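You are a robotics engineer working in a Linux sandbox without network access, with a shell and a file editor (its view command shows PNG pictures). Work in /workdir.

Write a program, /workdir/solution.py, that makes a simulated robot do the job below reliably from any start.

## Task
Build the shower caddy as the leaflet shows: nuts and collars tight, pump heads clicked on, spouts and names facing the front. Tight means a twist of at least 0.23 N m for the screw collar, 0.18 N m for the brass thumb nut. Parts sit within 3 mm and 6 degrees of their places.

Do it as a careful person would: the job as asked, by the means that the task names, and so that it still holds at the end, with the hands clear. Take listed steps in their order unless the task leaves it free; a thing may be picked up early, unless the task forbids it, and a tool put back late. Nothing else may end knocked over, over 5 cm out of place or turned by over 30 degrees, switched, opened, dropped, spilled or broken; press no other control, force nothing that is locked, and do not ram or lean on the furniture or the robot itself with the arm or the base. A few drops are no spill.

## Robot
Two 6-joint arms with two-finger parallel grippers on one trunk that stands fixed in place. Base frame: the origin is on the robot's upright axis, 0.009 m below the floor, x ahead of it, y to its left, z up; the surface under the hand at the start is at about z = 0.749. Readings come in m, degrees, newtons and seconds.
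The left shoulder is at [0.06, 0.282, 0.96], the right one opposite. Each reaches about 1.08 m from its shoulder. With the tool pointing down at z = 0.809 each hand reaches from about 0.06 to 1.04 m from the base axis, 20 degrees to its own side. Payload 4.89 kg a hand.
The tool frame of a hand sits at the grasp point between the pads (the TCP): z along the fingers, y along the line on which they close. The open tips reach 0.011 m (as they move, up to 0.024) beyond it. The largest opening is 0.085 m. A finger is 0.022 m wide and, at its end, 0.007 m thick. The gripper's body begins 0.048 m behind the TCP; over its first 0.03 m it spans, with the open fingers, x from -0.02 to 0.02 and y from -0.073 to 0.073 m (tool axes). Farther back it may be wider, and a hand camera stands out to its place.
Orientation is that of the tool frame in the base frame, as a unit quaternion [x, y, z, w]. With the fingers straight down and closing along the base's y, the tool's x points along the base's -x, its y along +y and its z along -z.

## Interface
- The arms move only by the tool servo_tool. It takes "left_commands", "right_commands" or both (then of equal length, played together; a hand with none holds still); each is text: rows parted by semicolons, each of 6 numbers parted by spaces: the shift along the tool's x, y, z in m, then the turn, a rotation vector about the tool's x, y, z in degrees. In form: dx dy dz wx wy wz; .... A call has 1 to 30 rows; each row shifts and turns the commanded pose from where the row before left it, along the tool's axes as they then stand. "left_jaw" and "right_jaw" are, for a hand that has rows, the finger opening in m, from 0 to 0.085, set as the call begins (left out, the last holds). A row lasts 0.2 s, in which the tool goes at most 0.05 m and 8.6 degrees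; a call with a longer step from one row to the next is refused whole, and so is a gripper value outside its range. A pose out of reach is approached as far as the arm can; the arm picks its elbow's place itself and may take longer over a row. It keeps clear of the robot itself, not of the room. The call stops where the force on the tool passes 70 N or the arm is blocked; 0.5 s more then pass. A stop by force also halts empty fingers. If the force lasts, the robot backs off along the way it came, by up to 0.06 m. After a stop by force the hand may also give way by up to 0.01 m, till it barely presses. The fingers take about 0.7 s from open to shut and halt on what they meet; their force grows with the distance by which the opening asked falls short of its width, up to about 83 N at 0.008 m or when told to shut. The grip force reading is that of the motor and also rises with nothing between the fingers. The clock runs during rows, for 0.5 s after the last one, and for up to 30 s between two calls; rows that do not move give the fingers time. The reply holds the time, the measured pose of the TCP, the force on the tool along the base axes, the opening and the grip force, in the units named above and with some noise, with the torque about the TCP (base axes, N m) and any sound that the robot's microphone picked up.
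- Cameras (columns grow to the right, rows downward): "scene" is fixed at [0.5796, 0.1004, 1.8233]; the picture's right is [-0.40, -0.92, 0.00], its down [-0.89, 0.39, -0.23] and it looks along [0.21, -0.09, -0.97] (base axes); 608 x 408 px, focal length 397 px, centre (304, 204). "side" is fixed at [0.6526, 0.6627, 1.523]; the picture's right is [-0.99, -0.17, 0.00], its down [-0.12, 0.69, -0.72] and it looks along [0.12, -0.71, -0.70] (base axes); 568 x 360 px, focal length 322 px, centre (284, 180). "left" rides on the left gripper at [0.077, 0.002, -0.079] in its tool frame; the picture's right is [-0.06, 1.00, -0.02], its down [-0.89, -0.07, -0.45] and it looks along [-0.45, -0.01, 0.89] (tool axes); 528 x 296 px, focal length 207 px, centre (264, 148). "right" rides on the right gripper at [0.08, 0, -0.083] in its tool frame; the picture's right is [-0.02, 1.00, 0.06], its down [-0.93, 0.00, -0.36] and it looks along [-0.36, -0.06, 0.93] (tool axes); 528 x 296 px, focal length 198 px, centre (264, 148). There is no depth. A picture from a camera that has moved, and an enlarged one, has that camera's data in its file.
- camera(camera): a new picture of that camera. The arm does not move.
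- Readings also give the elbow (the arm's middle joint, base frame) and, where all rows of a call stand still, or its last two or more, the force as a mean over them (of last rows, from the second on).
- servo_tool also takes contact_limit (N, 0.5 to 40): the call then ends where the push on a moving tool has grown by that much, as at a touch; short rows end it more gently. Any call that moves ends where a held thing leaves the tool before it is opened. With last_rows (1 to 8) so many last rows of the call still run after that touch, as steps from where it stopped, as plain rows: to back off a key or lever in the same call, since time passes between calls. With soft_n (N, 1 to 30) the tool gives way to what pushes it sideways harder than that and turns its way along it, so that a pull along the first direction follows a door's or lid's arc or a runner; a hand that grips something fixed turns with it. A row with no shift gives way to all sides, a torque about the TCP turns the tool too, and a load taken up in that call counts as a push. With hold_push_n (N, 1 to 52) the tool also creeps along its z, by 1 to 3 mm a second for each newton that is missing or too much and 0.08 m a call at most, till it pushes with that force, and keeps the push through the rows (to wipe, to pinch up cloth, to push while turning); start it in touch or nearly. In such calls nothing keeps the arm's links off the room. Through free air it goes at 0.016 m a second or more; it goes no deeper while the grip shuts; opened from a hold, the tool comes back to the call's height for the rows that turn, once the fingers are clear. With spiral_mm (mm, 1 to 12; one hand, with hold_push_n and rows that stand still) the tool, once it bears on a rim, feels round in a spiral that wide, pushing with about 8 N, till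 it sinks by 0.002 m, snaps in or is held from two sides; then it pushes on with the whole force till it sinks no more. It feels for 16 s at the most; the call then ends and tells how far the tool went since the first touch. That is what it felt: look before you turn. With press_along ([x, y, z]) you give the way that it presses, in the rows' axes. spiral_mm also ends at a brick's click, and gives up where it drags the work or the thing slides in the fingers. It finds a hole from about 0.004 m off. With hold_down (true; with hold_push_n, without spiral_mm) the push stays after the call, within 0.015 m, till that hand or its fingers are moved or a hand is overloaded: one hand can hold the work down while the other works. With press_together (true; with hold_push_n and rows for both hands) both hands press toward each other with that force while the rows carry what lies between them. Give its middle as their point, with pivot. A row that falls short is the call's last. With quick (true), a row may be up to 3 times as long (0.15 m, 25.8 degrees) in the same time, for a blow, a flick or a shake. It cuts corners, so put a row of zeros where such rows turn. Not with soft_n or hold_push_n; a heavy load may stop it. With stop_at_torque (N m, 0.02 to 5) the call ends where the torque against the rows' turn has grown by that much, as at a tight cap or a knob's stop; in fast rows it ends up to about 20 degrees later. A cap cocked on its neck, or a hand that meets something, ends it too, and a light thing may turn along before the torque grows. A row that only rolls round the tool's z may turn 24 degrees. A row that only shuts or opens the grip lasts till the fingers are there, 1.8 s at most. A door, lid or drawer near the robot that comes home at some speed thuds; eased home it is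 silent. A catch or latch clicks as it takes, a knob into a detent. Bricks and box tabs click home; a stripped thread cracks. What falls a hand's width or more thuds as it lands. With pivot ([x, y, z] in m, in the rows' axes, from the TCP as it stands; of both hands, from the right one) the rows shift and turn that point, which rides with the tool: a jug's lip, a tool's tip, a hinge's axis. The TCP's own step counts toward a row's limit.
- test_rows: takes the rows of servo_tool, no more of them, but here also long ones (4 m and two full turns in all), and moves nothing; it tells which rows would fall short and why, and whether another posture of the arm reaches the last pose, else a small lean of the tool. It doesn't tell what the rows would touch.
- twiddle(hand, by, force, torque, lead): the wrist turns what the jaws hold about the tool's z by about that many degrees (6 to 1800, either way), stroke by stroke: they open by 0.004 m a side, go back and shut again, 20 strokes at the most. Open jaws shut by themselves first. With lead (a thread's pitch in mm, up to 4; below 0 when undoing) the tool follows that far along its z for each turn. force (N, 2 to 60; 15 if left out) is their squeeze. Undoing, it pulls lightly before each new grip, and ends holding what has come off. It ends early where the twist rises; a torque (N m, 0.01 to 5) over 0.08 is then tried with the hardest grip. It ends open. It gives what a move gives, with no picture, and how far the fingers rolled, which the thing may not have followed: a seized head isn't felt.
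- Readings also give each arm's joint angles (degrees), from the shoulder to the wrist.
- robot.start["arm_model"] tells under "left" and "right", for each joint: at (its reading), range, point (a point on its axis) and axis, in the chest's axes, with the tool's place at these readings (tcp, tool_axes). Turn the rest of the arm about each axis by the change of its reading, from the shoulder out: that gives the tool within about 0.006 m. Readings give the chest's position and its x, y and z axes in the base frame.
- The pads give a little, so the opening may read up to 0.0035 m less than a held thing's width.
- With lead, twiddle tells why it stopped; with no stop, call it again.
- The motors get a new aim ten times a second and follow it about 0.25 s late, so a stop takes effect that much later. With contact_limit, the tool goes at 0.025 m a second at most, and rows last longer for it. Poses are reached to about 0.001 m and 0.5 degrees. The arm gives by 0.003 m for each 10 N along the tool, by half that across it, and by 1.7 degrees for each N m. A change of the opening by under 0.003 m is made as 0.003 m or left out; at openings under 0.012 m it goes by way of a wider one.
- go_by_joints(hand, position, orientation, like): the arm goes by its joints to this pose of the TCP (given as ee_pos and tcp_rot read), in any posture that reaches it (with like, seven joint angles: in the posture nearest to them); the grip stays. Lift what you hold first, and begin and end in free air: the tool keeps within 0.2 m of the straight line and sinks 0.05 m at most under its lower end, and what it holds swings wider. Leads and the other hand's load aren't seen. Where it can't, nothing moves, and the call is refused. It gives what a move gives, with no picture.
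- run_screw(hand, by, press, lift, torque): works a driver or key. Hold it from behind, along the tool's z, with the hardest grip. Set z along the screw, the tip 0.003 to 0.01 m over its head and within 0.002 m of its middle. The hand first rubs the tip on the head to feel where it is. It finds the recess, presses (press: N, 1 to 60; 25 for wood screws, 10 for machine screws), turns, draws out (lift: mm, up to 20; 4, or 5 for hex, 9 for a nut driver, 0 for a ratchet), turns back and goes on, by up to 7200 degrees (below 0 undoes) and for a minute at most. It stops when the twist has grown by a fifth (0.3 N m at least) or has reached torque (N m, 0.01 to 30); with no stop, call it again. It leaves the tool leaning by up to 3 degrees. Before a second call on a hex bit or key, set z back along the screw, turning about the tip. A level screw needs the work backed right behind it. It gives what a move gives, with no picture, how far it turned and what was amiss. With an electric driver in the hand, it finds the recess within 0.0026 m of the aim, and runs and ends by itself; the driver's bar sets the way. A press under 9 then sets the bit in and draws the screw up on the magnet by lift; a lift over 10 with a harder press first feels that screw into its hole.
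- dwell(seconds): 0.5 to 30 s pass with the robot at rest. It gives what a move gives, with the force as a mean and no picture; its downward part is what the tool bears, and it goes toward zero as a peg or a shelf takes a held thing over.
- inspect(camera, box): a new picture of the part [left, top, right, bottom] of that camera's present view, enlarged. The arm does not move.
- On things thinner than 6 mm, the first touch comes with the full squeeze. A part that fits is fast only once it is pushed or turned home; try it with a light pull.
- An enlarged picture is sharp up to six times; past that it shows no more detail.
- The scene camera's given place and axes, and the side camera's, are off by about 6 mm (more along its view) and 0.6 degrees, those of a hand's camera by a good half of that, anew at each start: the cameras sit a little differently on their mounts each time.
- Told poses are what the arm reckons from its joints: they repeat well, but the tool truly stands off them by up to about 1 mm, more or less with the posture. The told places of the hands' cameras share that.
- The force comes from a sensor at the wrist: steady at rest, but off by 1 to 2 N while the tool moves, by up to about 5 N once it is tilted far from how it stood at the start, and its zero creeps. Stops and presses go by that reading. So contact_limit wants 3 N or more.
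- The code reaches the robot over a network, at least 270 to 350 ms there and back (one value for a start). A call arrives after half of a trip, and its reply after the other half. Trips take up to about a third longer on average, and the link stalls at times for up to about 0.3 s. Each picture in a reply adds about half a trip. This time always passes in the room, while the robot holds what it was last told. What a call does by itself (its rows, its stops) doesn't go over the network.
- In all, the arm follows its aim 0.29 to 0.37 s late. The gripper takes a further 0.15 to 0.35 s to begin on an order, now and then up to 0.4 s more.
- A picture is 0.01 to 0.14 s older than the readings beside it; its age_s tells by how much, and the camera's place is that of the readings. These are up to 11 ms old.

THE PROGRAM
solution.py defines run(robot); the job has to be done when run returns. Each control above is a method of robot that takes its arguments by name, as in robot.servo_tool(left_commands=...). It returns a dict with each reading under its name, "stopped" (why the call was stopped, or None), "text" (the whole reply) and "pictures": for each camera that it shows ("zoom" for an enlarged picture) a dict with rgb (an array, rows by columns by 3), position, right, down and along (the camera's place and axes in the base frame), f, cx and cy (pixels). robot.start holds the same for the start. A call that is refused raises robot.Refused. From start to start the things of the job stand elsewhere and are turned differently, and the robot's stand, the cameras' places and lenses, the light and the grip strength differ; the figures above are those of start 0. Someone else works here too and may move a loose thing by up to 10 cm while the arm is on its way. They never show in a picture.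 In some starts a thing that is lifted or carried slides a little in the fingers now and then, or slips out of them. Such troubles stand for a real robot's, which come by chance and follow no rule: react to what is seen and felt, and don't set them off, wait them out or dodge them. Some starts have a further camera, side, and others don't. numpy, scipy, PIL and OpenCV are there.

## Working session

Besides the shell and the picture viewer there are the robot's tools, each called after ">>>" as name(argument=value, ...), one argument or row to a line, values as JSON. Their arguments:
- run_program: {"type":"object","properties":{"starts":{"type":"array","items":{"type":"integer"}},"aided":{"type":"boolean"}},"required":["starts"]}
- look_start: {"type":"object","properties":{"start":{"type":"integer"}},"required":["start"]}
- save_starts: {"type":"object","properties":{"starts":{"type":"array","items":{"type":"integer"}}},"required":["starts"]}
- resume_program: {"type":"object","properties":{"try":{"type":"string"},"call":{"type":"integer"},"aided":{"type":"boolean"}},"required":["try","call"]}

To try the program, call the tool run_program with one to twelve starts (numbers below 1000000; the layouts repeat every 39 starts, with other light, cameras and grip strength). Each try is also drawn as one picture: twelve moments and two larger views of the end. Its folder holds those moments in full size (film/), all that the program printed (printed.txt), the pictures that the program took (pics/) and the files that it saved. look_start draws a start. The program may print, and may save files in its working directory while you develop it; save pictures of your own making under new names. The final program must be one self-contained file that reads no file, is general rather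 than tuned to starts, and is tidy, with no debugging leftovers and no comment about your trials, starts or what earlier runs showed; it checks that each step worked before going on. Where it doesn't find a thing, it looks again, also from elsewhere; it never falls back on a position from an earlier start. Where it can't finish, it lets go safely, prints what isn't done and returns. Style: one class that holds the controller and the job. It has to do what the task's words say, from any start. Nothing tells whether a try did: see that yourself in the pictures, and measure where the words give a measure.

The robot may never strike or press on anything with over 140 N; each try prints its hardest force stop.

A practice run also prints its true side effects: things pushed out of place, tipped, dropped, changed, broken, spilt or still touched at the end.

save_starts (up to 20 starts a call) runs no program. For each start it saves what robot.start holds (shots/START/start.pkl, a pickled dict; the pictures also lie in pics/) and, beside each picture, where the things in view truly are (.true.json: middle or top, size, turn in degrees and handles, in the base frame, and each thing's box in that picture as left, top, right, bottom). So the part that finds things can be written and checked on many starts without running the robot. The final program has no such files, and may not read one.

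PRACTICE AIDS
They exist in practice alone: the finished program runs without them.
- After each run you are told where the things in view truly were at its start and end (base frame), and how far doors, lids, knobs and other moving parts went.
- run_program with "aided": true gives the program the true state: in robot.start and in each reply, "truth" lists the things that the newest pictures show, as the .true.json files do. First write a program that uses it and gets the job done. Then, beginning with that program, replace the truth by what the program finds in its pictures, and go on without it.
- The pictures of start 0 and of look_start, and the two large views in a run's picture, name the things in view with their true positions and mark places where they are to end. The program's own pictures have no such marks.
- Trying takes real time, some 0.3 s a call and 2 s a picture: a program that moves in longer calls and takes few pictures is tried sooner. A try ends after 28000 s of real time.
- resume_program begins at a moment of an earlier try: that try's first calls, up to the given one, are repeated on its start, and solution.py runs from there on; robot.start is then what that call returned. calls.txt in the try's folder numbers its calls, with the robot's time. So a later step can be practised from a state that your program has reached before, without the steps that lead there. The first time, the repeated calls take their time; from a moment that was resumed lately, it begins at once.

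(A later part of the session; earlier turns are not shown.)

```bash
cd /workdir && cat src/d_plan.py
```

```text
# ---------------------------------------------------------------- reach and room

CELL, MAP_CORNER, MAP_SIZE = 1.5, np.array([400, -900]), (640, 1200)
FULL_SPAN, FULL_SPIN, FULL_LEAN = 806, 170, 52
STILL, DOWN = np.eye(4), about(Y, 180)
HAND_SKIN = skin(HAND_SHAPE, 16)


def cells(points):
    index = np.clip((points[..., :2] - MAP_CORNER) / CELL + 0.5, 0, np.array(MAP_SIZE) - 1).astype(int)
    return index[..., 0], index[..., 1]


def ground_plan(corners):
    return ((corners[:, :2] - MAP_CORNER) / CELL)[:, ::-1]


def widened(chart, margin):
    size = 2 * round(margin / CELL) + 1
    return cv2.dilate(chart, cv2.getStructuringElement(cv2.MORPH_ELLIPSE, (size, size)))


def narrowed(mask, margin):
    return 1 - widened(1 - mask, margin)


def relief(floor, things):
    """The height map of these things on the floor."""
    chart = floor.copy()
    for corners in sorted((apply(thing.pose, hull) for thing in things for hull in thing.hulls),
                          key=lambda corners: corners[:, 2].max()):
        fill(chart, [ground_plan(corners)], float(corners[:, 2].max()))
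    for tray in (thing for thing in things if thing.name == "tray"):
        inside = apply(tray.pose, hulls(abs(tray.shape))[1])
        fill(chart, [ground_plan(inside)], float(inside[:, 2].min()))
    return np.maximum(chart, floor)


def underside(shape):
    """Points over the bottom and the sides of a shape."""
    x, y, a, b, z, _, r, _, _ = shape[0]
    grid = np.mgrid[-a:a + 0.1:16, -b:b + 0.1:16, :1].reshape(3, -1).T
    return np.vstack([grid + (x, y, z), skin(shape, 16)])


def headroom(chart, points):
    """How far the lowest of each set of points lies above a height map."""
    return (points[..., 2] - chart[cells(points)]).min(-1, initial=999)


def posture(hand, tools):
    """For tool poses: the arm's span, the last joint's angle, the way out from the shoulder, the arm's underside."""
    side = HANDS[hand]
    shoulder = np.array([60, 420 * side, 960])
    wrist = tools[..., :3, 3] - 242 * tools[..., :3, 2] - shoulder
    swing = np.arctan2(wrist[..., 1], wrist[..., 0]) + side * np.arcsin(134 / np.maximum(length(wrist[..., :2]), 134))
    outward = np.stack([np.cos(swing), np.sin(swing), 0 * swing], -1)
    across = np.cross(Z, outward)
    link = unit(np.cross(tools[..., :3, 2], across))
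    forearm = wrist - 100 * link + 134 * side * across
    spin = np.degrees(np.arctan2((link * tools[..., :3, 1]).sum(-1), -(link * tools[..., :3, 0]).sum(-1)))
    underside = [share * forearm - side * aside * across - 52 * Z
                 for share in (1.04, 1, 0.95, 0.89, 0.83, 0.77) for aside in range(-50, 180 if share > 0.9 else 50, 45)]
    return Record(span=length(forearm), spin=spin, outward=outward, underside=shoulder + np.stack(underside, -2))


def grasps(thing, scale):
    """All tool poses, in the thing's frame, that pinch it. Those of one family differ only by its symmetry."""
    found, outside = [], skin(thing.shape, 16)
    for hold in thing.kind.grips:
        closing, tilt = (grid.ravel() for grid in np.meshgrid(np.r_[hold.closing, hold.closing + 180], range(-50, 51, 5)))
        fingers = finger_shape(hold.width * scale + 2)
        sin, cos = abs(np.sin(np.radians(tilt))), np.cos(np.radians(tilt))
        aside = np.maximum(11 - hold.room * scale / (2 * sin + 1e-9), 0)
        depth = (hold.room * scale - (11 - aside) * sin) / cos
        on_pad = np.c_[-np.sign(tilt) * aside, 0 * tilt, tip(hold.width * scale) - depth]
        poses = (frame(hold.point * scale, hold.roll * Y) @ about(Z, closing - 90) @ about(Y, 180 + hold.flip + tilt)
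                 @ frame(-on_pad))
        found += [Record(pose=pose, hold=hold, point=hold.point * scale, width=hold.width * scale, closing=turn,
                         tilt=slant, cost=hold.cost + 0.5 * abs(slant),
                         family=(*np.round(back[:3, 3], 1), slant + hold.flip, turn % (360 // thing.kind.sides)))
                  for pose, back, turn, slant in zip(poses, inverse(poses), closing, tilt)
                  if distance(HAND_SHAPE, apply(back, outside)).min() > 6
                  and (hold.flip % 180 == 0 or distance(fingers, apply(back, outside)).min() > 0)]
    return found


def strain(hand, tools, opening, charts, lift):
    """A cost for each tool pose, for reach and for tight quarters; infinite where the hand cannot get there."""
    low, high = posture(hand, tools), posture(hand, moved(tools, lift * Z))
    span = np.maximum(low.span, high.span)
    cost = np.maximum(span - 770, 0) / 3 + (low.spin / 60) ** 2 + 60 * abs(tools[:, 2, 1])
    cost[(span > FULL_SPAN) | (span < 300) | (abs(low.spin) > FULL_SPIN) | (lean(tools) > FULL_LEAN)] = np.inf
    live = np.isfinite(cost)
    fingers = apply(tools[live], skin(finger_shape(opening), 6))
    body = np.concatenate([apply(tools[live], HAND_SKIN), low.underside[live]], axis=1)
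    for points, margin, room, price in ((fingers, 2, 0.3, np.inf), (fingers, 5, 0.3, 12), (fingers, 10, 0.3, 4),
                                        (body, 10, 6, np.inf), (body, 20, 16, 10)):
        cost[live] += np.where(headroom(charts[margin], points) < room, price, 0)
    return cost


def pair(picks, places):
    """The cheapest plan to take a thing by one of the picks and set it down by one of the places."""
    plans = [Record(cost=cost + places[key][0] + grasp.cost, hand=key[0], pick=grasp, place=places[key][1])
             for key, (cost, grasp) in picks.items() if key in places]
    return min(plans, key=lambda plan: plan.cost, default=None)


def glide(hand, start, goal, shares):
    """Poses on the way between two poses; the hand turns the way round that its last joint allows."""
    ends = np.array([start, goal])
    headings = heading(ends @ DOWN)
    leans = turn_between(about(Z, headings) @ DOWN, ends)
    arms = posture(hand, ends)
    wanted = np.diff(np.degrees(np.arctan2(arms.outward[:, 1], arms.outward[:, 0])) - arms.spin)[0]
    twist = wanted + wrap(headings[1] - headings[0] - wanted)
    blend = np.c_[1 - shares, shares]
    return frame(blend @ ends[:, :3, 3], blend @ leans) @ about(Z, headings[0] + shares * twist) @ DOWN


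def straight(start, goal, step=40.0, turn=7.5):
    """The poses, one for each row, that lead from the start to the goal."""
    shift, rotation = goal[:3, 3] - start[:3, 3], turn_between(start, goal)
    count = int(max(length(shift) / step, length(rotation) / turn)) + 1
    shares = np.arange(1, count + 1)[:, None] / count
    return list(moved(start, shares * shift, shares * rotation))


def eased(start, goal):
    """As straight, but with a short first and last row."""
    shift, rotation = goal[:3, 3] - start[:3, 3], turn_between(start, goal)
    if length(shift) < 12:
        return straight(start, goal)
    share = min(8 / length(shift), 0.3)
    first, last = (moved(start, part * shift, part * rotation) for part in (share, 1 - share))
    return straight(start, first) + straight(first, last) + straight(last, goal)


def steps_along(poses):
    return list(inverse(np.array(poses[:-1])) @ np.array(poses[1:]))


def station(hand, point, turn, tilt):
    """A tool pose given for the left hand, mirrored for the right one."""
    return frame(np.multiply(point, (1, HANDS[hand], 1)), HANDS[hand] * turn * Z) @ about(Y, -tilt) @ DOWN


def reachable(hand, tools):
    """Tool poses drawn back toward the shoulder as far as they are out of reach."""
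    arms = posture(hand, tools)
    return moved(tools, -np.maximum(arms.span - FULL_SPAN - 5, 0)[..., None] * arms.outward)


def route(hand, start, goal, room, via=()):
    """Poses that rise, cross by way of some points and stop over the goal. room(tools): how far each could sink."""
    corners = np.array([start[:3, 3], *via, goal[:3, 3]])
    marks = np.cumsum([0, *length(np.diff(corners[:, :2], axis=0)) + 0.01])
    count = max(len(straight(start, goal)), int(marks[-1] / 40) + 1) + 1
    while length(turn_between(*np.swapaxes([glide(hand, start, goal, np.array([i, i + 1]) / count)
                                            for i in (0, count // 2, count - 1)], 0, 1))).max() > 7.5:
        count += 2
    shares = np.linspace(0, 1, 6 * count + 1)
    dense = glide(hand, start, goal, shares)
    dense[:, :2, 3] = np.transpose([np.interp(shares * marks[-1], marks, corners[:, i]) for i in (0, 1)])
    for _ in range(3):
        least = dense[:, 2, 3] - room(dense)
        least[[0, -1]] = np.maximum(least[[0, -1]], (start[2, 3], goal[2, 3]))
        least = ndimage.maximum_filter1d(least, 13)
        dense[:, 2, 3] = np.minimum(np.maximum.accumulate(least), np.maximum.accumulate(least[::-1])[::-1])
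        if posture(hand, dense).span.max() < FULL_SPAN + 7:
            break
        dense = reachable(hand, dense)
    return dense[::6]
```

```bash
cd /workdir && cat src/b_parts.py src/g_job.py
```

```text
# ---------------------------------------------------------------- the kit, at its nominal size

COLUMNS = (-70, 0, 70)
POSTS = (-126, 126)
ROW, TRAY_ROW, NAME_ROW = 28, -25.1, -58.1

SHAPES = {
    "base": block(142, 66, 0, 6)
    + block(103.35, 21.3, 6, 12, y=TRAY_ROW) + hollow(101.2, 19.15, 6, 12, y=TRAY_ROW)
    + sum((block(27.35, 27.35, 6, 18, x, ROW) + hollow(24.95, 24.95, 6, 18, x, ROW)
           + block(29.2, 5.2, 6, 14, x, NAME_ROW) + hollow(26.9, 2.95, 6, 14, x, NAME_ROW) for x in COLUMNS), [])
    + sum((turned([(6, 7), (106, 7), (106, 3), (130, 3)], x, ROW) for x in POSTS), []),
    "tray": block(100, 18, 0, 18, r=6) + hollow(98, 16, 2, 18, r=4),
    "bottle": turned([(0, 6.6), (2, 8.6), (89.6, 8.6), (93.9, 7.5), (97.1, 4.4), (98.2, 0.1)], a=15.5, b=15.5)
    + turned([(98.2, 12), (121.6, 12), (122.6, 11)]) + bore(8.5, 60, 122.6),
    "plate": block(138, 21, 0, 6) + sum((bore(13.35, 0, 6, x) for x in COLUMNS), [])
    + sum((bore(3.42, 0, 6, x) for x in POSTS), []),
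    "nut": turned([(0, 7), (5, 7), (5, 11.7), (6, 12.7), (14, 12.7), (15, 11.7)]) + bore(3.2, 0, 15),
    "pump": turned([(0, 2.5), (65, 2.5), (77, 7.5), (101.5, 7.5), (101.5, 10), (103.5, 10), (103.5, 11.6),
                    (105.5, 11.6), (105.5, 6.5), (121, 6.5), (123, 5), (123, 3.5), (139, 3.5), (140, 2.5)]),
    "collar": turned([(0, 15), (1, 16), (14.6, 16), (15.6, 15)]) + bore(7.2, 12, 15.6)
    + turned([(0, 13), (12, 13)], sign=-2),
    "head": turned([(0, 10.5), (9, 10.5), (17, 11.6), (19.5, 10.9)]) + block(3.7, 17.5, 13, 17.6, y=-25.7),
    "name": block(26, 2, 0, 28),
    "caddy": block(142, 66, 0, 34) + block(96, 26, 34, 176, y=ROW) + block(139, 13, 34, 130, y=ROW),
    "groove": block(70, 18, -6, 8) + hollow(70, 2.8, 0.01, 8),
    "rack": block(90, 18, 101, 111) + block(5, 18, 8, 101, x=85) + block(5, 18, 8, 101, x=-85)
    + block(90, 28, 0, 8),
}


def grip(point, closing, width, room, cost=0, flip=0, roll=0):
    """A pinch at a point, along each closing direction, that may reach `room` past it.

    With flip 180 it comes from below; with roll 90 it closes on the thing's top and bottom.
    """
    return Record(point=np.array(point, float), closing=np.atleast_1d(closing), width=width, room=room,
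                  cost=cost, flip=flip, roll=roll)


def sideways(point, closing, width, room, roll=0):
    """The same pinch from either side, for a thing that has fallen over."""
    return [grip(point, closing, width, room, 40, flip, roll) for flip in (90, -90)]


def kind(colour, sides, grips=(), force=60, entry=0, play=0.55, push=4, stands=(0,), lies=()):
    """sides: in how many turns it looks the same; entry: how far above its seat it meets its guide; play: its
    clearance there; stands: heights at which it may stand at first; lies: turns into which it may fall."""
    return Record(colour=colour, sides=sides, grips=grips, force=force, entry=entry, play=play, push=push,
                  stands=stands, lies=lies)


ROUND = 36
ANY, LEVEL = range(0, 180, 10), (-20, 0, 20)
KINDS = {
    "base": kind("light", 1, [grip((0, -1.45, 9.5), 90, 9, 2.7)]
                 + [grip((x, ROW, 95), range(0, 180, 20), 14, 12) for x in POSTS], force=200, entry=40),
    "caddy": kind("light", 1),
    "plate": kind("light", 2, [grip((x, 0, 3.5), 90, 42, 2.8, abs(x) / 6) for x in (0, -35, 35, -70, 70)],
                  entry=24, stands=(12, 0)),
    "tray": kind("light", 2, [grip((x, 0, 16), 90, 36, 3.2, abs(x) / 6) for x in (0, -40, 40)]
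                 + [grip((0, 0, 12), 90, 36, 8, 15)],
                 force=28, entry=6, play=0.8),
    "rack": kind("wood", 2),
    "groove": kind("wood", 2),
    "bottle": kind(None, 4, [grip((0, 0, z), flats, 24, 9, 2 * (z - 113) + cost) for z in (113, 118)
                             for flats, cost in (((0, 90), 0), ((30, 60, 120, 150), 6))]
                   + sideways((0, 0, 70), (0, 90), 48.2, 10),
                   force=45, entry=12, play=0.8, lies=(90 * X,)),
    "pump": kind("light", ROUND, [grip((0, 0, 114), ANY, 13, 7), grip((0, 0, 132), ANY, 7, 7, 25)]
                 + sideways((0, 0, 35), LEVEL, 5, 4) + sideways((0, 0, 84), LEVEL, 15, 6)
                 + sideways((0, 0, 118), LEVEL, 13, 6),
                 entry=104, play=1.5, push=10, stands=(10,), lies=(85 * X,)),
    "name": kind(None, 1, [grip((0, 0, 22), 0, 52, 6), grip((0, 0, 25), 0, 52, 4, 5)]
                 + [grip((x, 0, 22), 90, 4, 7, 25 + abs(x)) for x in (0, -15, 15)]
                 + [hold for z in (5, 14, 23) for hold in sideways((0, 0, z), 0, 52, 1.3)]
                 + [hold for x in (-15, 0, 15) for hold in sideways((x, 0, 14), 0, 28, 1.3, roll=90)],
                 force=35, entry=8, play=0.8, stands=(6, 0), lies=(90 * X,)),
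    "head": kind("dark", 1, [grip((0, 0, 12), 11.25 * np.arange(-3, 4, 2), 24, 8)]
                 + [grip((0, -15.8, 15.5), 90, 54.8, 3.5 + 4 * (not flip), 20, flip=flip) for flip in (0, 180)]
                 + sideways((0, -15.8, 15.5), 90, 54.8, 4),
                 entry=4, lies=(180 * Y, 21 * X, 90 * Y, -90 * Y)),
    "collar": kind("dark", ROUND, [grip((0, 0, 8), ANY, 31.6, 6.5, flip=flip) for flip in (0, 180)]
                   + sideways((0, 0, 8), LEVEL, 31.6, 8),
                   entry=38, lies=(180 * X, 90 * X)),
    "nut": kind("brass", ROUND, [grip((0, 0, 10), ANY, 24.8, 8.3), grip((0, 0, 10), ANY, 24.8, 4, flip=180)]
                + sideways((0, 0, 10), LEVEL, 24.8, 8),
                entry=12, lies=(180 * X, 90 * X, 46 * X)),
}
HEAD_TOP = kind("dark", ROUND, [grip((0, 0, 19.5), ANY, 0, 0.01)])


def leaflet(colours):
    """The steps in their order. place: where in the base's frame the part is let go; host: what guides it there;
    sink: how far it is then screwed or pressed down."""
    def step(name, place, host, colour=None, sink=0, pitch=0, torque=0):
        return Record(name=name, colour=colour, place=np.array(place, float), host=host, sink=sink, pitch=pitch,
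                      torque=torque, done=False)

    return [step("tray", (0, TRAY_ROW, 6), "base"),
            *(step("bottle", (x, ROW, 6), "base", colour) for x, colour in zip(COLUMNS, colours)),
            step("plate", (0, ROW, 106), "base"),
            *(step("nut", (x, ROW, 118), "plate", sink=6, pitch=1, torque=0.18) for x in POSTS),
            *(step("pump", (x, ROW, 25.5), "bottle") for x in COLUMNS),
            *(step("collar", (x, ROW, 127.6), "pump", sink=6, pitch=3, torque=0.23) for x in COLUMNS),
            *(step("head", (x, ROW, 162), "pump", sink=6.5) for x in COLUMNS),
            *(step("name", (x, NAME_ROW, 6), "base", colour) for x, colour in zip(COLUMNS, colours))]

    # ------------------------------------------------------------ bringing the base within reach

    def awkwardness(self, poses):
        """How hard it is to build on the base in each of these poses, or to turn it round first."""
        points = apply(poses, self.scale * np.array([(0, 0, 0), *((x, ROW, 0) for x in COLUMNS)]))[..., :2]
        left, right = (np.maximum(length(points - (60, 420 * side)) - 880, 0) for side in HANDS.values())
        askew = abs(wrap(heading(poses) + 90))
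        building = (0.4 * left + 0.6 * right)[..., 1:].mean(-1) + np.maximum(askew - 15, 0) / 2
        turning = 300 + 8 * np.maximum(np.minimum(left, right)[..., 0] - 16, 0)
        return np.where(askew > 45, turning, building)

    def distance_from_caddy(self, poses, thing):
        """How far a thing lies from the built caddy in each of these poses."""
        return distance(self.new_thing("caddy").shape, apply(inverse(poses) @ thing.pose, skin(thing.shape, 40))).min(-1)

    def base_goals(self):
        """Some poses that it is worth moving the base to, the best first."""
        base, movable = self.base, [thing for thing in self.things if thing.name in self.MOVABLE]
        headings = np.r_[-125:-54:7, heading(base.pose) + np.arange(-14, 15, 7)]
        x, y, turn = (grid.ravel() for grid in np.meshgrid(range(660, 1000, 8), range(-220, 261, 20), headings))
        goals = frame(np.c_[x, y, 0 * x + self.table], np.outer(turn, Z))
        chart, sole = self.charts(base, *movable)[20], underside(base.shape[:1])
        for points in (sole[::9], sole):
            borne = np.all(self.floor[cells(apply(goals, 0.7 * points))] > self.table - 1, axis=-1)
            goals = goals[borne & (headroom(chart, apply(goals, points)) > -1)]
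        lifted = headroom(self.floor, apply((goals + base.pose) / 2, sole)) < -1
        at_edge = self.floor[cells(apply(goals, 1.8 * sole))].min(-1) < self.table - 1
        effort = 0.1 * length((goals - base.pose)[:, :2, 3]) + 30 * lifted
        effort += 20 * sum(self.distance_from_caddy(goals, thing) < 20 for thing in movable)
        gains = self.awkwardness(base.pose) - self.awkwardness(goals) - effort
        goals = goals[gains > 12][np.argsort((30 * at_edge - gains)[gains > 12])]
        return goals[np.unique(np.geomspace(1, len(goals), 80).astype(int) - 1)] if len(goals) else []

    def in_the_way(self, caddy):
        """The parts that a planned caddy would cover or keep the hands from."""
        gaps = [(thing, self.distance_from_caddy(caddy.pose, thing)) for thing in self.others(self.base)]
        return [thing for thing, gap in gaps if gap < 15 or gap < 90 and thing.kind.grips and not self.options(
            thing, thing.pose, self.charts(self.base, thing, planned=[caddy]), self.APPROACH + 4)]

    def base_plans(self, goal, charts):
        """Plans that bring the base to a pose: for both hands at its posts or, to turn it round, for one at its middle."""
        picks, places = (self.options(self.base, pose, charts, self.APPROACH) for pose in (self.base.pose, goal))
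        middle, *posts = self.base.kind.grips
        if length(turn_between(self.base.pose, goal)) > 70:
            return [pair({key: pick for key, pick in picks.items() if pick[1].hold is middle and pick[1].cost < 6}, places)]
        posts.sort(key=lambda post: -apply(goal, post.point)[1])
        return [pair({key: pick for key, pick in picks.items() if key[0] == hand and pick[1].hold is post}, places)
                for hand, post in zip(HANDS, posts)]

    def base_move(self):
        """The best move of the base that can be made: where to, with what out of the way, how and how high."""
        caddy, charts = self.new_thing("caddy"), self.charts(self.base)
        for caddy.pose in self.base_goals():
            way = np.array(straight(self.base.pose, caddy.pose, 5, 2))
            hurdle = -headroom(charts[2], apply(way, underside(self.base.shape[:1]))).min()
            in_the_way = self.in_the_way(caddy)
            if all(thing.name in self.MOVABLE for thing in in_the_way):
                plans = self.base_plans(caddy.pose, charts)
                if all(plans) and (hurdle < 40 or len(plans) == 1):
                    return Record(caddy=caddy, in_the_way=in_the_way, plans=plans, lift=(hurdle + 25) * (hurdle > 2))
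        return None

    def set_aside(self, thing, *planned):
        picks = self.picks(thing)
        stop, plan = self.stopover(thing, picks, picks, planned)
        self.reach_for(thing, plan)
        self.take(thing, plan)
        self.put_down(stop)

    def haul(self, goal, plans, lift):
        """Slides or carries the base to a pose with a hand at each post."""
        base, holds, width = self.base, {plan.hand: plan.pick.pose for plan in plans}, plans[0].pick.width

        def ways(poses):
            return {hand: np.array(poses) @ holds[hand] for hand in HANDS}

        above = moved(base.pose, 55 * Z)
        self.lead_both({hand: self.path(hand, above @ holds[hand], 85) for hand in HANDS}, width + 2 * self.APPROACH)
        self.fit([self.close_up(hand, self.visible(base), 17) for hand in HANDS], base, 14)
        if self.lead_both(ways(straight(above, moved(base.pose, 52 * Z)) + straight(moved(base.pose, 52 * Z), base.pose, 4)),
                          contact_limit=8):
            raise RuntimeError("the fingers met something beside the posts")
        self.play({hand: [STILL] for hand in HANDS}, 0)
        if any(abs(self.gap(hand) - width + 1) > 3.5 for hand in HANDS):
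            raise RuntimeError("the posts are not between the fingers")
        holds = {hand: inverse(base.pose) @ self.tool(hand) for hand in HANDS}
        goal = moved(goal, (base.pose - goal)[2, 3] * Z)
        start, end = moved(base.pose, (lift + 2) * Z), moved(goal, (lift + 2) * Z)
        try:
            self.lead_both(ways(straight(base.pose, start, 6) + straight(start, end, 10, 2)))
        finally:
            heights = {hand: (self.tool(hand) - goal @ holds[hand])[2, 3] for hand in HANDS}
            self.lead_both({hand: straight(self.tool(hand), moved(self.tool(hand), -min(heights.values()) * Z), 4)
                            for hand in HANDS})
        base.pose = goal
        self.play({hand: [STILL] for hand in HANDS}, width + 2 * self.APPROACH)
        self.lead_both(ways(straight(goal, moved(goal, 55 * Z), 20)))

    def turn_round(self, goal, plan):
        """Lifts the base by its middle, turns it where nothing tall is near, and sets it down in a pose."""
        self.reach_for(self.base, plan)
        self.take(self.base, plan)
        tall = relief(self.floor, self.others(self.base)) > self.table + 45
        spots = frame(np.mgrid[-200:101:20, -100:101:20, :1].reshape(3, -1).T + goal[:3, 3])
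        room = np.minimum(CELL * ndimage.distance_transform_edt(~tall)[cells(spots[:, :3, 3])], self.base.radius + 20)
        spot = spots[np.argmax(room - 0.1 * length((spots - goal)[:, :3, 3]))]
        for pose in (spot @ about(Z, heading(self.base.pose)), spot @ about(Z, heading(goal)), goal):
            self.carry(moved(pose, 60 * Z))
        self.steer(plan.hand, moved(goal, 15 * Z) @ inverse(self.held.offset))
        self.feel(plan.hand, moved(goal, -10 * Z) @ inverse(self.held.offset), 25, 4)
        self.base.pose = goal
        self.let_go(plan.hand, 30)

    def bring_base(self):
        """Moves the base until it faces the robot and both hands can work on it."""
        for _ in range(7):
            move = self.base_move()
            if not move:
                return
            for thing in move.in_the_way:
                self.set_aside(thing, move.caddy)
            if move.in_the_way:
                continue
            if len(move.plans) == 1:
                self.turn_round(move.caddy.pose, *move.plans)
            else:
                self.haul(move.caddy.pose, move.plans, move.lift)
            self.follow_caddy(move.plans[0].hand, self.base.pose[:3, 3])

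    # ------------------------------------------------------------ the steps

    def part_for(self, step):
        """The loose part for a step; like parts go to their seats in their order from left to right."""
        loose = sorted((thing for thing in self.known(step.name, step.colour) if not thing.seat),
                       key=lambda thing: -thing.pose[1, 3])
        if not loose:
            raise RuntimeError(f"no {step.name} is to be seen")
        return loose

    def make_room(self, thing):
        """Sets aside a loose part that keeps the hands from a thing."""
        loose = [other for other in self.others(thing) if other.name in self.MOVABLE and not other.seat]
        near = sorted(loose, key=lambda other: length((other.pose - thing.pose)[:2, 3]))[:4]
        for group in (group for count in (1, 2, 4) for group in itertools.combinations(near, count)):
            for other in group if self.picks(thing, *group) else ():
                if self.picks(other):
                    berth = self.new_thing("caddy")
                    berth.pose = frame((*apply(thing.pose, thing.middle)[:2], self.table))
                    return self.set_aside(other, berth)
        self.lose(thing, thing.pose)
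        raise RuntimeError(f"no hand can get at the {thing.name}")

    def deliver(self, step):
        """Takes a loose part to its seat, by way of the table where one grip will not do."""
        ways = []
        for rank, thing in enumerate(self.part_for(step)):
            picks, places = self.picks(thing), self.options(thing, self.seat(step), self.charts(thing), self.RELEASE)
            if thing.name in ("bottle", "head", "name"):
                places = {key: way for key, way in places.items() if way[1].hold.width == thing.kind.grips[0].width}
            plan = pair(picks, places)
            cost = (plan.cost + 15 * rank if plan else 1000) - 1000 * thing.astray if picks else 2000
            ways.append((cost, thing, plan, picks, places))
        _, thing, plan, picks, places = min(ways, key=lambda way: way[0])
        if not picks:
            return self.make_room(thing)
        if thing.name == "name" and not thing.checked:
            return self.read_name(thing)
        stop, plan = (None, plan) if plan else self.stopover(thing, picks, places)
        self.reach_for(thing, plan)
        self.take(thing, plan)
        if stop is None:
            self.insert(step)
        else:
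            self.put_down(stop)

    def install(self, step):
        for _ in range(7):
            thing = next((thing for thing in self.things if thing.seat is step), None)
            if thing:
                break
            self.deliver(step)
        else:
            raise RuntimeError(f"the {step.name} does not get to its seat")
        if step.pitch and not thing.fast:
            self.screw(thing)
        elif step.sink and not thing.fast:
            self.click_on(thing)
        step.done = True

    def next_step(self):
        """Of the like steps that are due, the first whose part a hand can get at."""
        left = [step for step in self.steps if not step.done]
        return max((step for step in left if step.name == left[0].name), default=None, key=lambda step: any(
            not thing.seat and self.picks(thing) for thing in self.known(step.name, step.colour)))

    def persist(self, action, *arguments):
        """Does something; after a mishap it frees the hands, looks again and tries anew. Returns whether it is done."""
        for attempt in range(self.TRIES):
            try:
                if attempt:
                    self.free_hands()
                if attempt and self.base:
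                    self.review()
                action(*arguments)
                return True
            except (RuntimeError, self.robot.Refused) as mishap:
                print(f"Mishap: {mishap}")
        return False

    def free_hands(self):
        """Puts back what a hand still holds and lifts the hands clear."""
        if self.held and self.held.origin is not None:
            origin, self.held.origin = self.held.origin, None
            self.put_down(origin)
        self.held = None
        for hand in HANDS:
            if self.tool(hand)[2, 3] < self.table + 260:
                self.let_go(hand, 30)

    def withdraw(self):
        self.free_hands()
        self.station_both(*self.PARK)

    def build(self):
        if self.persist(self.first_look) and self.persist(self.bring_base):
            for step in iter(self.next_step, None):
                if not self.persist(self.install, step):
                    break
        self.persist(self.withdraw)
        left = [" ".join(filter(None, (step.colour, step.name))) for step in self.steps if not step.done]
        print("Not done: " + ", ".join(left) if left else "The caddy is built.")


def run(robot):
    CaddyBuilder(robot).build()
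```

```bash
cd /workdir && cat src/f_move.py
```

```text
    # ------------------------------------------------------------ moving

    def play(self, steps, jaw=None, **options):
        """Sends each hand its steps, one for each row. Returns whether a stop that was asked for ended them."""
        count = max(map(len, steps.values()))
        for first in range(0, count, 30):
            call = dict(options)
            for hand, each in steps.items():
                part = np.array([*each, *[STILL] * (count - len(each))][first:first + 30])
                rows = np.c_[part[:, :3, 3] / 1000, turn_between(STILL, part)]
                call[f"{hand}_commands"] = "; ".join(" ".join(f"{value:.6f}" for value in row) for row in rows)
                if jaw is not None:
                    call[f"{hand}_jaw"] = float(np.clip(jaw, 0, 85)) / 1000
            self.note(self.robot.servo_tool(**call))
            stopped = self.reading["stopped"]
            if self.held and "left the tool" in (stopped or ""):
                self.dropped()
            if stopped and not set(options) - {"quick"}:
                raise RuntimeError(stopped)
            if stopped:
                return True
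        return False

    def lead(self, hand, poses, rest=0, **options):
        """Leads a hand through the poses and lets it rest for some rows."""
        return self.play({hand: steps_along([self.tool(hand), *poses]) + [STILL] * rest}, **options)

    def steer(self, hand, goal, **options):
        self.lead(hand, eased(self.tool(hand), goal), **options)

    def feel(self, hand, goal, force=5, step=2.0):
        """Moves slowly to a pose. Returns whether a touch ended the move."""
        return self.lead(hand, straight(self.tool(hand), goal, step), contact_limit=force)

    def jaws(self, hand, opening):
        self.play({hand: [STILL]}, opening)

    def clearance(self, hand, opening, margin):
        """A function that tells how far the hand, with what it holds, could sink from each of some poses."""
        held = self.held if self.held and self.held.hand == hand else None
        chart = widened(relief(self.floor, self.others(held and held.thing)), margin)
        points = np.vstack([skin(finger_shape(opening), 8), HAND_SKIN]
                           + ([apply(held.offset, underside(held.thing.shape))] if held else []))
        return lambda tools: np.minimum(headroom(chart, apply(tools, points)),
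                                        headroom(chart, posture(hand, tools).underside))

    def outlook(self, hand, tool, opening, thing, pose):
        """The length of the edges of a thing in a pose that a hand's camera would see from a tool pose."""
        size = np.array(self.lens[hand]["rgb"].shape[1::-1])
        view = Record(pose=tool @ self.mount[hand], f=self.lens[hand]["f"], centre=size / 2, size=size)
        others = self.screens(thing, pose) + [(finger_shape(opening), tool)]
        others += [(self.held.thing.shape, tool @ self.held.offset)] if self.held else []
        spacing = thing.radius / 25 / pixel_size(view, apply(pose, Z * thing.corners[:, 2].max() / 2))
        return len(seen_edges(view, thing.shape, pose, others, spacing)) * thing.radius / 25

    def vantages(self, hand, home, opening, thing, pose):
        """Poses from which to look at a thing: the home pose last, after one beside it, or two if it shows little."""
        clearance, shares, choices = self.clearance(hand, opening, 8), np.linspace(0.15, 1, 12), []
        for shift in (60, -60, 40, -40, 100, -100):
            way = moved(home, np.outer(shift * shares, home[:3, 1]))
            rise = max(np.max((4 - clearance(way)) / shares), 0)
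            tool = moved(way[-1], rise * Z)
            arm = posture(hand, tool)
            if rise < 50 and arm.span < FULL_SPAN + 6 and abs(arm.spin) < FULL_SPIN + 2:
                choices.append(Record(tool=tool, side=shift > 0, seen=self.outlook(hand, tool, opening, thing, pose),
                                      cost=rise + 0.7 * abs(abs(shift) - 60) + 0.01 * arm.span))
        at_home = self.outlook(hand, home, opening, thing, pose)
        most = max(1, at_home, *(choice.seen for choice in choices))
        choices.sort(key=lambda choice: choice.cost + 150 * max(0.6 - choice.seen / most, 0))
        second = [choice for choice in choices if choice.side != choices[0].side and choice.seen > 3 * at_home]
        return [choice.tool for choice in second[:1] + choices[:1]] + [home]

    def detours(self, start, goal):
        """Points to go by way of: none, or for a part, which is best carried low, some in front of the caddy."""
        if not self.held or self.held.thing is self.base:
            return [()]
        start, front = start[:3, 3], -self.base.pose[:3, 1]
        gate = goal[:3, 3] + 80 * front
        abreast = start + max((gate - start) @ front, 0) * front
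        return [(), (gate,), *((abreast + share * (gate - abreast), gate) for share in (0, 0.3, 0.6))]

    def path(self, hand, goal, opening):
        """Poses that take a hand, and what it holds, past all that is in the way and down to the goal."""
        start, clearance = self.tool(hand), self.clearance(hand, opening, 12)

        def room(tools):
            if self.held and self.held.hand == hand:
                return clearance(tools) - (30 if self.held.thing is self.base else 16)
            return np.minimum(clearance(tools) - 25, tools[:, 2, 3] - self.table - 170)

        way = min((route(hand, start, goal, room, via) for via in self.detours(start, goal)),
                  key=lambda way: way[:, 2, 3].max() + 0.3 * length(np.diff(way[:, :2, 3], axis=0)).sum())
        poses = eased(start, way[0])
        for a, b in zip(way, way[1:]):
            poses += straight(a, b, 48, 8.4)
        return poses + eased(way[-1], goal)

    def travel(self, hand, goal, jaw=None):
        """Takes a hand to a pose through free air, after the other hand has made way."""
        for other in HANDS:
            if other != hand and length((self.tool(other) - station(other, *self.PARK))[:3, 3]) > 30:
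                self.lead(other, self.path(other, station(other, *self.PARK), self.gap(other)))
        self.lead(hand, self.path(hand, goal, max(jaw or 0, self.gap(hand))), jaw=jaw)

    def lead_both(self, ways, jaw=None, **options):
        return self.play({hand: steps_along([self.tool(hand), *ways[hand]]) for hand in HANDS}, jaw, **options)

    def station_both(self, *place):
        self.lead_both({hand: self.path(hand, station(hand, *place), 85) for hand in HANDS}, 85)

    def let_go(self, hand, rise):
        """Opens the fingers a little and lifts the hand."""
        self.held = None
        self.jaws(hand, self.gap(hand) + self.RELEASE + 1)
        self.steer(hand, moved(self.tool(hand), rise * Z))

    # ------------------------------------------------------------ planning

    def charts(self, *but, planned=()):
        chart = relief(self.floor, [*self.others(*but), *planned])
        return {margin: widened(chart, margin) for margin in (2, 5, 10, 20)}

    def options(self, thing, pose, charts, slack):
        """For a thing in this pose: the cheapest grasp and its cost, by hand and family."""
        if thing.name not in self.grasps:
            self.grasps[thing.name] = grasps(thing, self.scale)
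        best = {}
        for width in {grasp.width for grasp in self.grasps[thing.name]}:
            group = [grasp for grasp in self.grasps[thing.name] if grasp.width == width]
            tools = self.off_table(pose @ np.array([grasp.pose for grasp in group]), width)
            for hand in HANDS:
                costs = strain(hand, tools, width + slack, charts, max(thing.kind.entry + 20, 40))
                for i in np.flatnonzero(np.isfinite(costs) & (abs(tools[:, 2, 1]) < 0.4)):
                    if costs[i] < best.get((hand, group[i].family), [np.inf])[0]:
                        best[hand, group[i].family] = (costs[i], group[i])
        return best

    def picks(self, thing, *ignored):
        """The ways to take a thing; where there is no other, with the fingers opened less than usual."""
        charts = self.charts(thing, *ignored)
        for thing.slack in (self.APPROACH, self.RELEASE - 2):
            found = self.options(thing, thing.pose, charts, thing.slack)
            if found:
                break
        return found

    def off_table(self, tools, width):
        """Tool poses raised as far as it takes for the pads to clear the table."""
        corners = np.array([(x, side * (width / 2 + 14), tip(width)) for x in (11, -11) for side in (1, -1)])
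        lowest = apply(tools, corners)[..., 2].min(-1)
        return moved(tools, np.multiply.outer(np.clip(self.table + 0.8 - lowest, 0, 6), Z))

    def clearings(self, thing, poses, near, planned=()):
        """Each of these poses over the origin, shifted to the nearest point where the table has room for the thing."""
        spots = np.mgrid[600:900:12, -600:601:12, :1].reshape(3, -1).T
        heights = relief(self.floor, [*self.others(thing), *planned]) - self.table
        low, tall, edge = (CELL * ndimage.distance_transform_edt(bare)
                           for bare in (heights < 1, heights < 60, heights > -1))
        lack = np.maximum(38 - np.min([low, tall - 45, 2.5 * edge], axis=0), 0)
        costs = [length(spots[:, :2] - near) + 30 * lack[cells(spots[:, None] + outline)].max(1)
                 for outline in apply(poses, skin(thing.shape, 16))]
        return list(moved(poses, spots[np.argmin(costs, axis=1)]))

    def stopover(self, thing, picks, places, planned=()):
        """A pose in which a thing can be put down to be taken anew, and the plan that gets it there."""
        poses = [thing.pose @ about(Z, 180)] if self.racked(thing, thing.pose) else []
        for rest in self.resting(thing, True):
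            steady = apply(rest, thing.corners)[:, 2].min() < self.table + 1 and not 0.2 < abs(rest[2, 2]) < 0.99
            turns = np.arange(0, 360 / (thing.kind.sides if abs(rest[2, 2]) > 0.99 else 1), 30)
            for y in (0, thing.pose[1, 3]) if steady else ():
                poses += self.clearings(thing, about(Z, turns) @ rest, (700, y), planned)
        charts = self.charts(thing, planned=planned)
        stops = [(pose, self.options(thing, pose, charts, self.APPROACH)) for pose in poses]
        for _ in range(3):
            legs = [(pose, pair(picks, there), pair(there, places)) for pose, there in stops]
            ways = [(first.cost + second.cost - 40 * self.racked(thing, pose) - 50 * pose[2, 2], pose, first)
                    for pose, first, second in legs if first and second]
            if ways:
                return min(ways, key=lambda way: way[0])[1:]
            places = {key: way for _, there in stops if pair(there, places) for key, way in there.items()}
        raise RuntimeError(f"no hand can bring the {thing.name} to its seat")

    # ------------------------------------------------------------ taking and placing

    def hover(self, hand, home, opening, thing, reach):
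        """Brings the open hand to a pose over a thing and measures the thing on arriving."""
        poses = self.vantages(hand, reachable(hand, home), opening, thing, thing.pose)
        self.travel(hand, poses[0], opening)
        self.fit(self.look_from(hand, poses, self.visible(thing), reach + 3), thing, reach)

    def reach_for(self, thing, plan):
        home = moved(thing.pose @ plan.pick.pose, np.clip(thing.radius, 40, 135) * Z)
        self.hover(plan.hand, home, plan.pick.width + thing.slack, thing, 14)

    def take(self, thing, plan):
        """Grips the thing that the hand hovers over."""
        hand, width, doubt = plan.hand, plan.pick.width, 2 * thing.astray
        goal = self.off_table(moved(thing.pose, -doubt * Z) @ plan.pick.pose, width)
        above = moved(goal, (self.tool(hand)[2, 3] - goal[2, 3]) * Z)
        self.lead(hand, straight(self.tool(hand), reachable(hand, above))
                  + eased(reachable(hand, above), moved(goal, 20 * Z)))
        if self.feel(hand, goal, 6, 4) and self.tool(hand)[2, 3] > goal[2, 3] + doubt + 2.5:
            self.missed(thing, "the fingers met something beside it")
        asked = width - np.clip(thing.kind.force / self.strength + 0.5, 4, 12)
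        self.jaws(hand, asked)
        if not -4.5 < self.gap(hand) - width < 2.5 or self.gap(hand) < 1.5:
            self.missed(thing, "it is not between the fingers")
        self.strength = self.reading[f"{hand}_gripper_force"] / np.clip(self.gap(hand) - asked, 3, 8)
        offset = inverse(self.tool(hand)) @ thing.pose
        nominal = inverse(plan.pick.pose)
        offset = moved(inverse(plan.place.pose), apply(offset - nominal, plan.pick.point) * (1, 0, 1))
        self.held = Record(thing=thing, hand=hand, offset=offset, point=plan.place.point, width=width,
                           origin=self.tool(hand) @ offset)

    def missed(self, thing, reason):
        if thing.astray:
            self.lose(thing, thing.pose)
        raise RuntimeError(f"the {thing.name} was not gripped: {reason}")

    def carry(self, pose):
        self.travel(self.held.hand, pose @ inverse(self.held.offset))
        self.held.thing.pose = self.in_hand()

    def in_hand(self):
        return self.tool(self.held.hand) @ self.held.offset

    def dropped(self):
        thing = self.held.thing
        self.lose(thing, self.in_hand())
        self.held = None
        raise RuntimeError(f"the {thing.name} has slipped out of the fingers")

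    def check_grip(self, view):
        """Measures how the held thing sits in the fingers."""
        held, thing, tool = self.held, self.held.thing, self.tool(self.held.hand)
        give = min(self.gap(held.hand) / held.width, 1) if thing.name == "bottle" else 1
        squash = tool @ np.diag([1, give, 1, 1]) @ inverse(tool)
        pose, closing = squash @ self.in_hand(), tool[:3, 1]
        axes = np.array([np.cross(closing, pose[:3, 2]), closing, pose[:3, 2]]).T
        pivot = apply(pose, held.point)
        clear, found = refine([view], thing, pose, (0.7, 0.4, 0.3, 0.2, 0.7, 1), axes, pivot)
        if clear < 0.7:
            swung = moved(pose, turn=np.outer(np.arange(-12, 13, 2), closing), pivot=pivot)
            _, guess = sweep(view, thing, swung, 8, axes[:, 0], view.blockers)
            slid = refine([view], thing, guess, (1, 1, 1, 0.3, 2, 3), axes, pivot)
            clear, found = slid if slid[0] > max(clear + 0.08, 0.5) else (clear, found)
        if clear > 0.3:
            held.offset = inverse(squash @ tool) @ found
        elif self.gap(held.hand) < held.width - 3.5:
            self.dropped()

    def put_down(self, pose):
        """Stands the held thing on the table, or back in its rack."""
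        hand, thing = self.held.hand, self.held.thing
        entry = thing.kind.entry * self.scale if pose[2, 3] > self.table + 3 and pose[2, 2] > 0.9 else 0
        self.carry(moved(pose, (entry + 10) * Z))
        view = self.close_up(hand, apply(self.in_hand(), thing.corners), 15)
        self.check_grip(view)
        if self.racked(thing, pose):
            _, pose = refine([view], self.new_thing("groove"), pose, (0.01, 1.5, 0.01, 0.01, 0.01, 1), pose[:3, :3],
                             others=[(thing.shape, self.in_hand())])
            if not self.seek(pose):
                return self.put_down(*self.clearings(thing, frame([self.table * Z], heading(pose) * Z), pose[:2, 3]))
        else:
            self.steer(hand, moved(pose, (entry + 4) * Z) @ inverse(self.held.offset))
            self.feel(hand, moved(pose, -Z) @ inverse(self.held.offset), 3)
        thing.pose, thing.astray = pose, pose[2, 2] < 0.99
        self.let_go(hand, 40)

    def line_up(self, step):
        """Carries the held thing over its seat and measures both there."""
        hand, thing, host = self.held.hand, self.held.thing, self.host(step)
        entry = thing.kind.entry * self.scale
        above = moved(self.seat(step), (entry + 10) * Z)
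        poses = self.vantages(hand, above @ inverse(self.held.offset), self.gap(hand), host, host.pose)
        self.travel(hand, poses[0])
        mouth = apply(moved(above, -32 * Z), thing.corners * (1, 1, 0))
        views = self.look_from(hand, poses, np.vstack([mouth, apply(above, thing.corners)]), 14)
        self.check_grip(views[0])
        for view in views:
            view.blockers.append((thing.shape, view.tool @ self.held.offset))
        views = [view for view in views
                 if len(seen_edges(view, host.shape, host.pose, view.blockers + self.screens(host, host.pose))) > 60]
        if views:
            self.fit(views, host, 6)

    def lower(self, hand, goal, kind):
        """Lowers the held thing until it is borne, not just rubbed. Returns whether it is in its seat then."""
        target, push = moved(goal, -Z), kind.push
        for _ in range(5):
            before = self.tool(hand)[2, 3]
            self.feel(hand, target, push, 2 if kind.entry < 50 else 4)
            above = self.tool(hand)[2, 3] - goal[2, 3]
            if above < min(0.8 + kind.entry / 2, 5):
                return True
            if push > kind.push and before - self.tool(hand)[2, 3] < 1.5:
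                break
            target, push = moved(self.tool(hand), -(above + 1) * Z), kind.push + 4
        return False

    def seek(self, seat):
        """Lowers the held thing into a seat. Where it catches, it is lifted and tried at the likeliest spot left.

        A spot is two shifts and the shift of the thing's ends by a turn, each in units of its play.
        """
        hand, thing, kind = self.held.hand, self.held.thing, self.held.thing.kind
        goal, turns = seat @ inverse(self.held.offset), 2.4 * (kind.sides < ROUND and thing.name != "head")
        units = kind.play * np.array([1, 1, np.degrees(1 / thing.corners[:, 0].max())])
        spots = np.moveaxis(np.mgrid[-4:4.1:0.4, -4:4.1:0.4, -turns:turns + 0.1:0.4], 0, -1)
        chance = np.exp(-0.5 * length(spots / (1.5, 1.5, 0.5 if thing.name == "name" else 1)) ** 2)
        self.steer(hand, moved(goal, (kind.entry * self.scale + 3) * Z))
        aim, thing.pose = goal, seat
        for _ in range(10):
            if self.lower(hand, aim, kind):
                return True
            dx, dy, dz = (self.in_hand() - seat)[:3, 3]
            tried = (dx, dy, turn_between(goal, self.tool(hand))[2] * (turns > 0)) / units
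            chance *= 1 - 0.9 * np.exp(-length(spots - tried) ** 4)
            dx, dy, turn = units * spots.reshape(-1, 3)[ndimage.gaussian_filter(chance, 1.3).argmax()]
            aim = moved(goal, (dx, dy, 0), turn * Z, seat[:3, 3])
            self.lead(hand, [moved(self.tool(hand), 2 * Z), moved(aim, (dz + 2) * Z)])
        return False

    def insert(self, step):
        """Sets the held thing into its seat, lets go and looks whether it is there."""
        hand, thing = self.held.hand, self.held.thing
        for _ in range(3):
            self.line_up(step)
            if self.seek(self.seat(step)):
                break
        else:
            raise RuntimeError(f"the {thing.name} does not go in")
        thing.pose, thing.seat, thing.astray = self.seat(step), step, False
        if thing.name == "head" and self.press(hand):
            self.fasten(thing)
        self.let_go(hand, 40)
        self.confirm(hand, thing)

    def host(self, step):
        """The thing that guides a step's part into its seat."""
        place = apply(self.base.pose, self.scale * step.place)
        return min((thing for thing in self.known(step.host) if thing.seat or thing is self.base),
                   key=lambda thing: length(thing.pose[:2, 3] - place[:2]))

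    def seat(self, step):
        """The pose in which a step's part is let go."""
        pose, host = self.base.pose @ frame(self.scale * step.place), self.host(step)
        if host is not self.base:
            pose[:3, 3] = apply(host.pose, self.scale * (step.place - host.seat.place))
        return pose

    def confirm(self, hand, thing):
        """Checks by sight that a thing sits where it is meant to; if not, it counts as loose again."""
        meant, step = thing.pose, thing.seat
        try:
            view = self.locate(hand, thing, 5)
            if thing.name == "name":
                thing.pose = self.lettered(view, thing)
            off = apply(thing.pose, thing.middle) - apply(meant, thing.middle)
            turn = turn_between(meant, thing.pose) * (1, 1, thing.kind.sides < ROUND)
            if length(off * (1, 1, 0.6)) > 3 or length(turn) > 4.5:
                raise RuntimeError(f"the {thing.name} sits askew")
        except RuntimeError:
            thing.seat, thing.astray = (step, False) if thing.fast else (None, True)
            raise

    # ------------------------------------------------------------ screwing and pressing

    def fast_pose(self, thing):
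        """Where a seated thing is once it is screwed or pressed home."""
        return moved(self.seat(thing.seat), -thing.seat.sink * self.scale * Z)

    def fasten(self, thing):
        thing.pose, thing.fast = self.fast_pose(thing), True

    def stroke_plan(self, thing):
        """The hand, and the tool poses 10 degrees apart, of the handiest clockwise stroke round a thing."""
        charts, turns, choices = self.charts(thing), about(Z, -10 * np.arange(72)), []
        for grasp in self.grasps[thing.name]:
            for hand in HANDS if grasp.closing == 0 and grasp.hold is thing.kind.grips[0] else ():
                tools = turns @ grasp.pose
                placed = self.fast_pose(thing) @ tools
                costs = strain(hand, placed, grasp.width + self.RELEASE, charts, 30)
                runs, count = ndimage.label(np.isfinite(costs))
                choices += [(np.mean(costs[runs == run]) + grasp.cost + 900 / np.sum(runs == run), hand, grasp,
                             tools[runs == run][:31]) for run in range(1, count + 1) if np.sum(runs == run) > 3]
        if not choices:
            raise RuntimeError(f"no hand can turn the {thing.name}")
        return min(choices, key=lambda choice: choice[0])[1:]

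    def swing(self, hand, axis, angle, pace, sink=0.0):
        """Poses that take a hand clockwise round an upright axis."""
        shares = np.linspace(0, 1, int(abs(angle) / pace) + 2)[:, None]
        return list(moved(self.tool(hand), -sink * shares * Z, -angle * shares * Z, axis)[1:])

    def tighten(self, hand, axis, jaw, torque, angle):
        """Grips anew and turns bit by bit, by the angle at most. Returns whether the twist has passed the torque."""
        self.play({hand: [STILL] * 3}, self.gap(hand) + self.RELEASE)
        slack, twists = self.twist(hand), [0.0]
        self.jaws(hand, jaw)
        for count in range(int(angle / 3)):
            self.lead(hand, self.swing(hand, axis, 3, 2))
            twists.append(self.twist(hand) - slack)
            if min(twists[-2:]) > torque + 0.07 or (twists[-1] > torque + 0.22 and twists[-2] > 0.1):
                return True
            if count > 3 and max(twists) < 0.05:
                break
        return False

    def screw(self, thing):
        """Runs a nut or collar down its thread stroke by stroke and tightens it."""
        step = thing.seat
        hand, grasp, arc = self.stroke_plan(thing)
        opening, span, pitch = grasp.width + self.RELEASE, 10 * (len(arc) - 1), step.pitch / 360
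        facing = heading(self.base.pose) * Z
        self.hover(hand, frame(thing.pose[:3, 3] + 30 * Z, facing) @ arc[0], opening, thing, 5)
        axis = thing.pose[:3, 3]
        first, depth = frame(axis, facing) @ arc[0], axis[2] - self.fast_pose(thing)[2, 3]

        def swung():
            return (heading(first @ inverse(self.tool(hand))) + 20) % 360 - 20

        sunk, squeeze, firmness, tight = 0.0, np.clip(25 / self.strength, 3.5, 8), 26, False
        self.steer(hand, moved(first, 12 * Z))
        self.feel(hand, first, 8, 4)
        for _ in range(int(1.7 * step.sink / pitch / span) + 3):
            stroke = moved(np.array(self.swing(hand, axis, span, 8.4 if grasp.tilt else 23, pitch * span)), -Z)
            snug = self.lead(hand, [self.tool(hand)] * 2 + list(stroke), jaw=grasp.width - squeeze,
                             stop_at_torque=0.12 + 0.006 * abs(grasp.tilt))
            squeeze = np.clip(squeeze * firmness / max(self.reading[f"{hand}_gripper_force"], 10), 3, 9)
            if snug and span - swung() > 30:
                before = swung()
                tight = self.tighten(hand, axis, grasp.width - squeeze, step.torque, min(span - before, 45))
                firmness *= 1.3 if swung() - before > 25 else 1
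            if tight or firmness > 60:
                break
            sunk = min(sunk + pitch * swung(), depth)
            back = [self.tool(hand)] * 2 + self.swing(hand, axis, -swung(), 14 if grasp.tilt else 25)
            self.lead(hand, back + [moved(first, -sunk * Z)], jaw=opening, quick=True)
        self.let_go(hand, 30)
        thing.pose = moved(thing.pose, -(depth if tight else sunk) * Z)
        self.locate(hand, thing, 5)
        self.follow_caddy(hand, axis)
        if not tight or thing.pose[2, 3] > self.fast_pose(thing)[2, 3] + 2.8:
            raise RuntimeError(f"the {thing.name} does not get tight")
        self.fasten(thing)

    def follow_caddy(self, hand, pivot):
        """Looks from higher up whether the caddy has turned along."""
        landmark = self.landmark()
        above = frame(apply(landmark.pose, landmark.middle) * (1, 1, 0) + (0, 0, self.table + 260))
        self.travel(hand, reachable(hand, above @ about(Y, -10) @ DOWN))
        self.find_caddy([self.close_up(hand, self.visible(landmark), 40)], pivot)

    def press(self, hand):
        """Presses straight down until something snaps, then eases off. Returns whether it snapped."""
        start, rest, snapped = self.tool(hand), self.force(hand)[2], False
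        for _ in range(14):
            load, drift = self.force(hand)[2] - rest, (self.tool(hand) - start)[:3, 3]
            if snapped or load > 57 or drift[2] < -20:
                break
            shift = -drift * (1, 1, 0) - np.clip(0.3 * (60 - load), 3.5, 9) * Z
            self.lead(hand, straight(self.tool(hand), moved(self.tool(hand), shift), 4))
            snapped = "snap" in self.reading["text"]
        for _ in range(6):
            load = self.force(hand)[2] - rest
            if load > 4:
                self.lead(hand, straight(self.tool(hand), moved(self.tool(hand), 0.42 * load * Z), 8))
        return snapped

    def click_on(self, thing):
        """Presses a head that stands on its stem down with the shut fingertips."""
        top = Record(name="head top", kind=HEAD_TOP, shape=thing.shape)
        choices = self.options(top, moved(thing.pose, -20 * Z), self.charts(thing, *self.known("pump")), 0)
        plan = pair(choices, choices)
        if not plan:
            raise RuntimeError("no hand can press the head")
        self.hover(plan.hand, moved(thing.pose @ plan.pick.pose, 25 * Z), 0, thing, 5)
        self.steer(plan.hand, moved(thing.pose @ plan.pick.pose, 6 * Z))
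        self.feel(plan.hand, moved(thing.pose @ plan.pick.pose, -6 * Z), 4)
        snapped = self.press(plan.hand)
        self.steer(plan.hand, moved(self.tool(plan.hand), 30 * Z))
        if not snapped:
            raise RuntimeError("the head does not click on")
        self.fasten(thing)
        self.confirm(plan.hand, thing)
```

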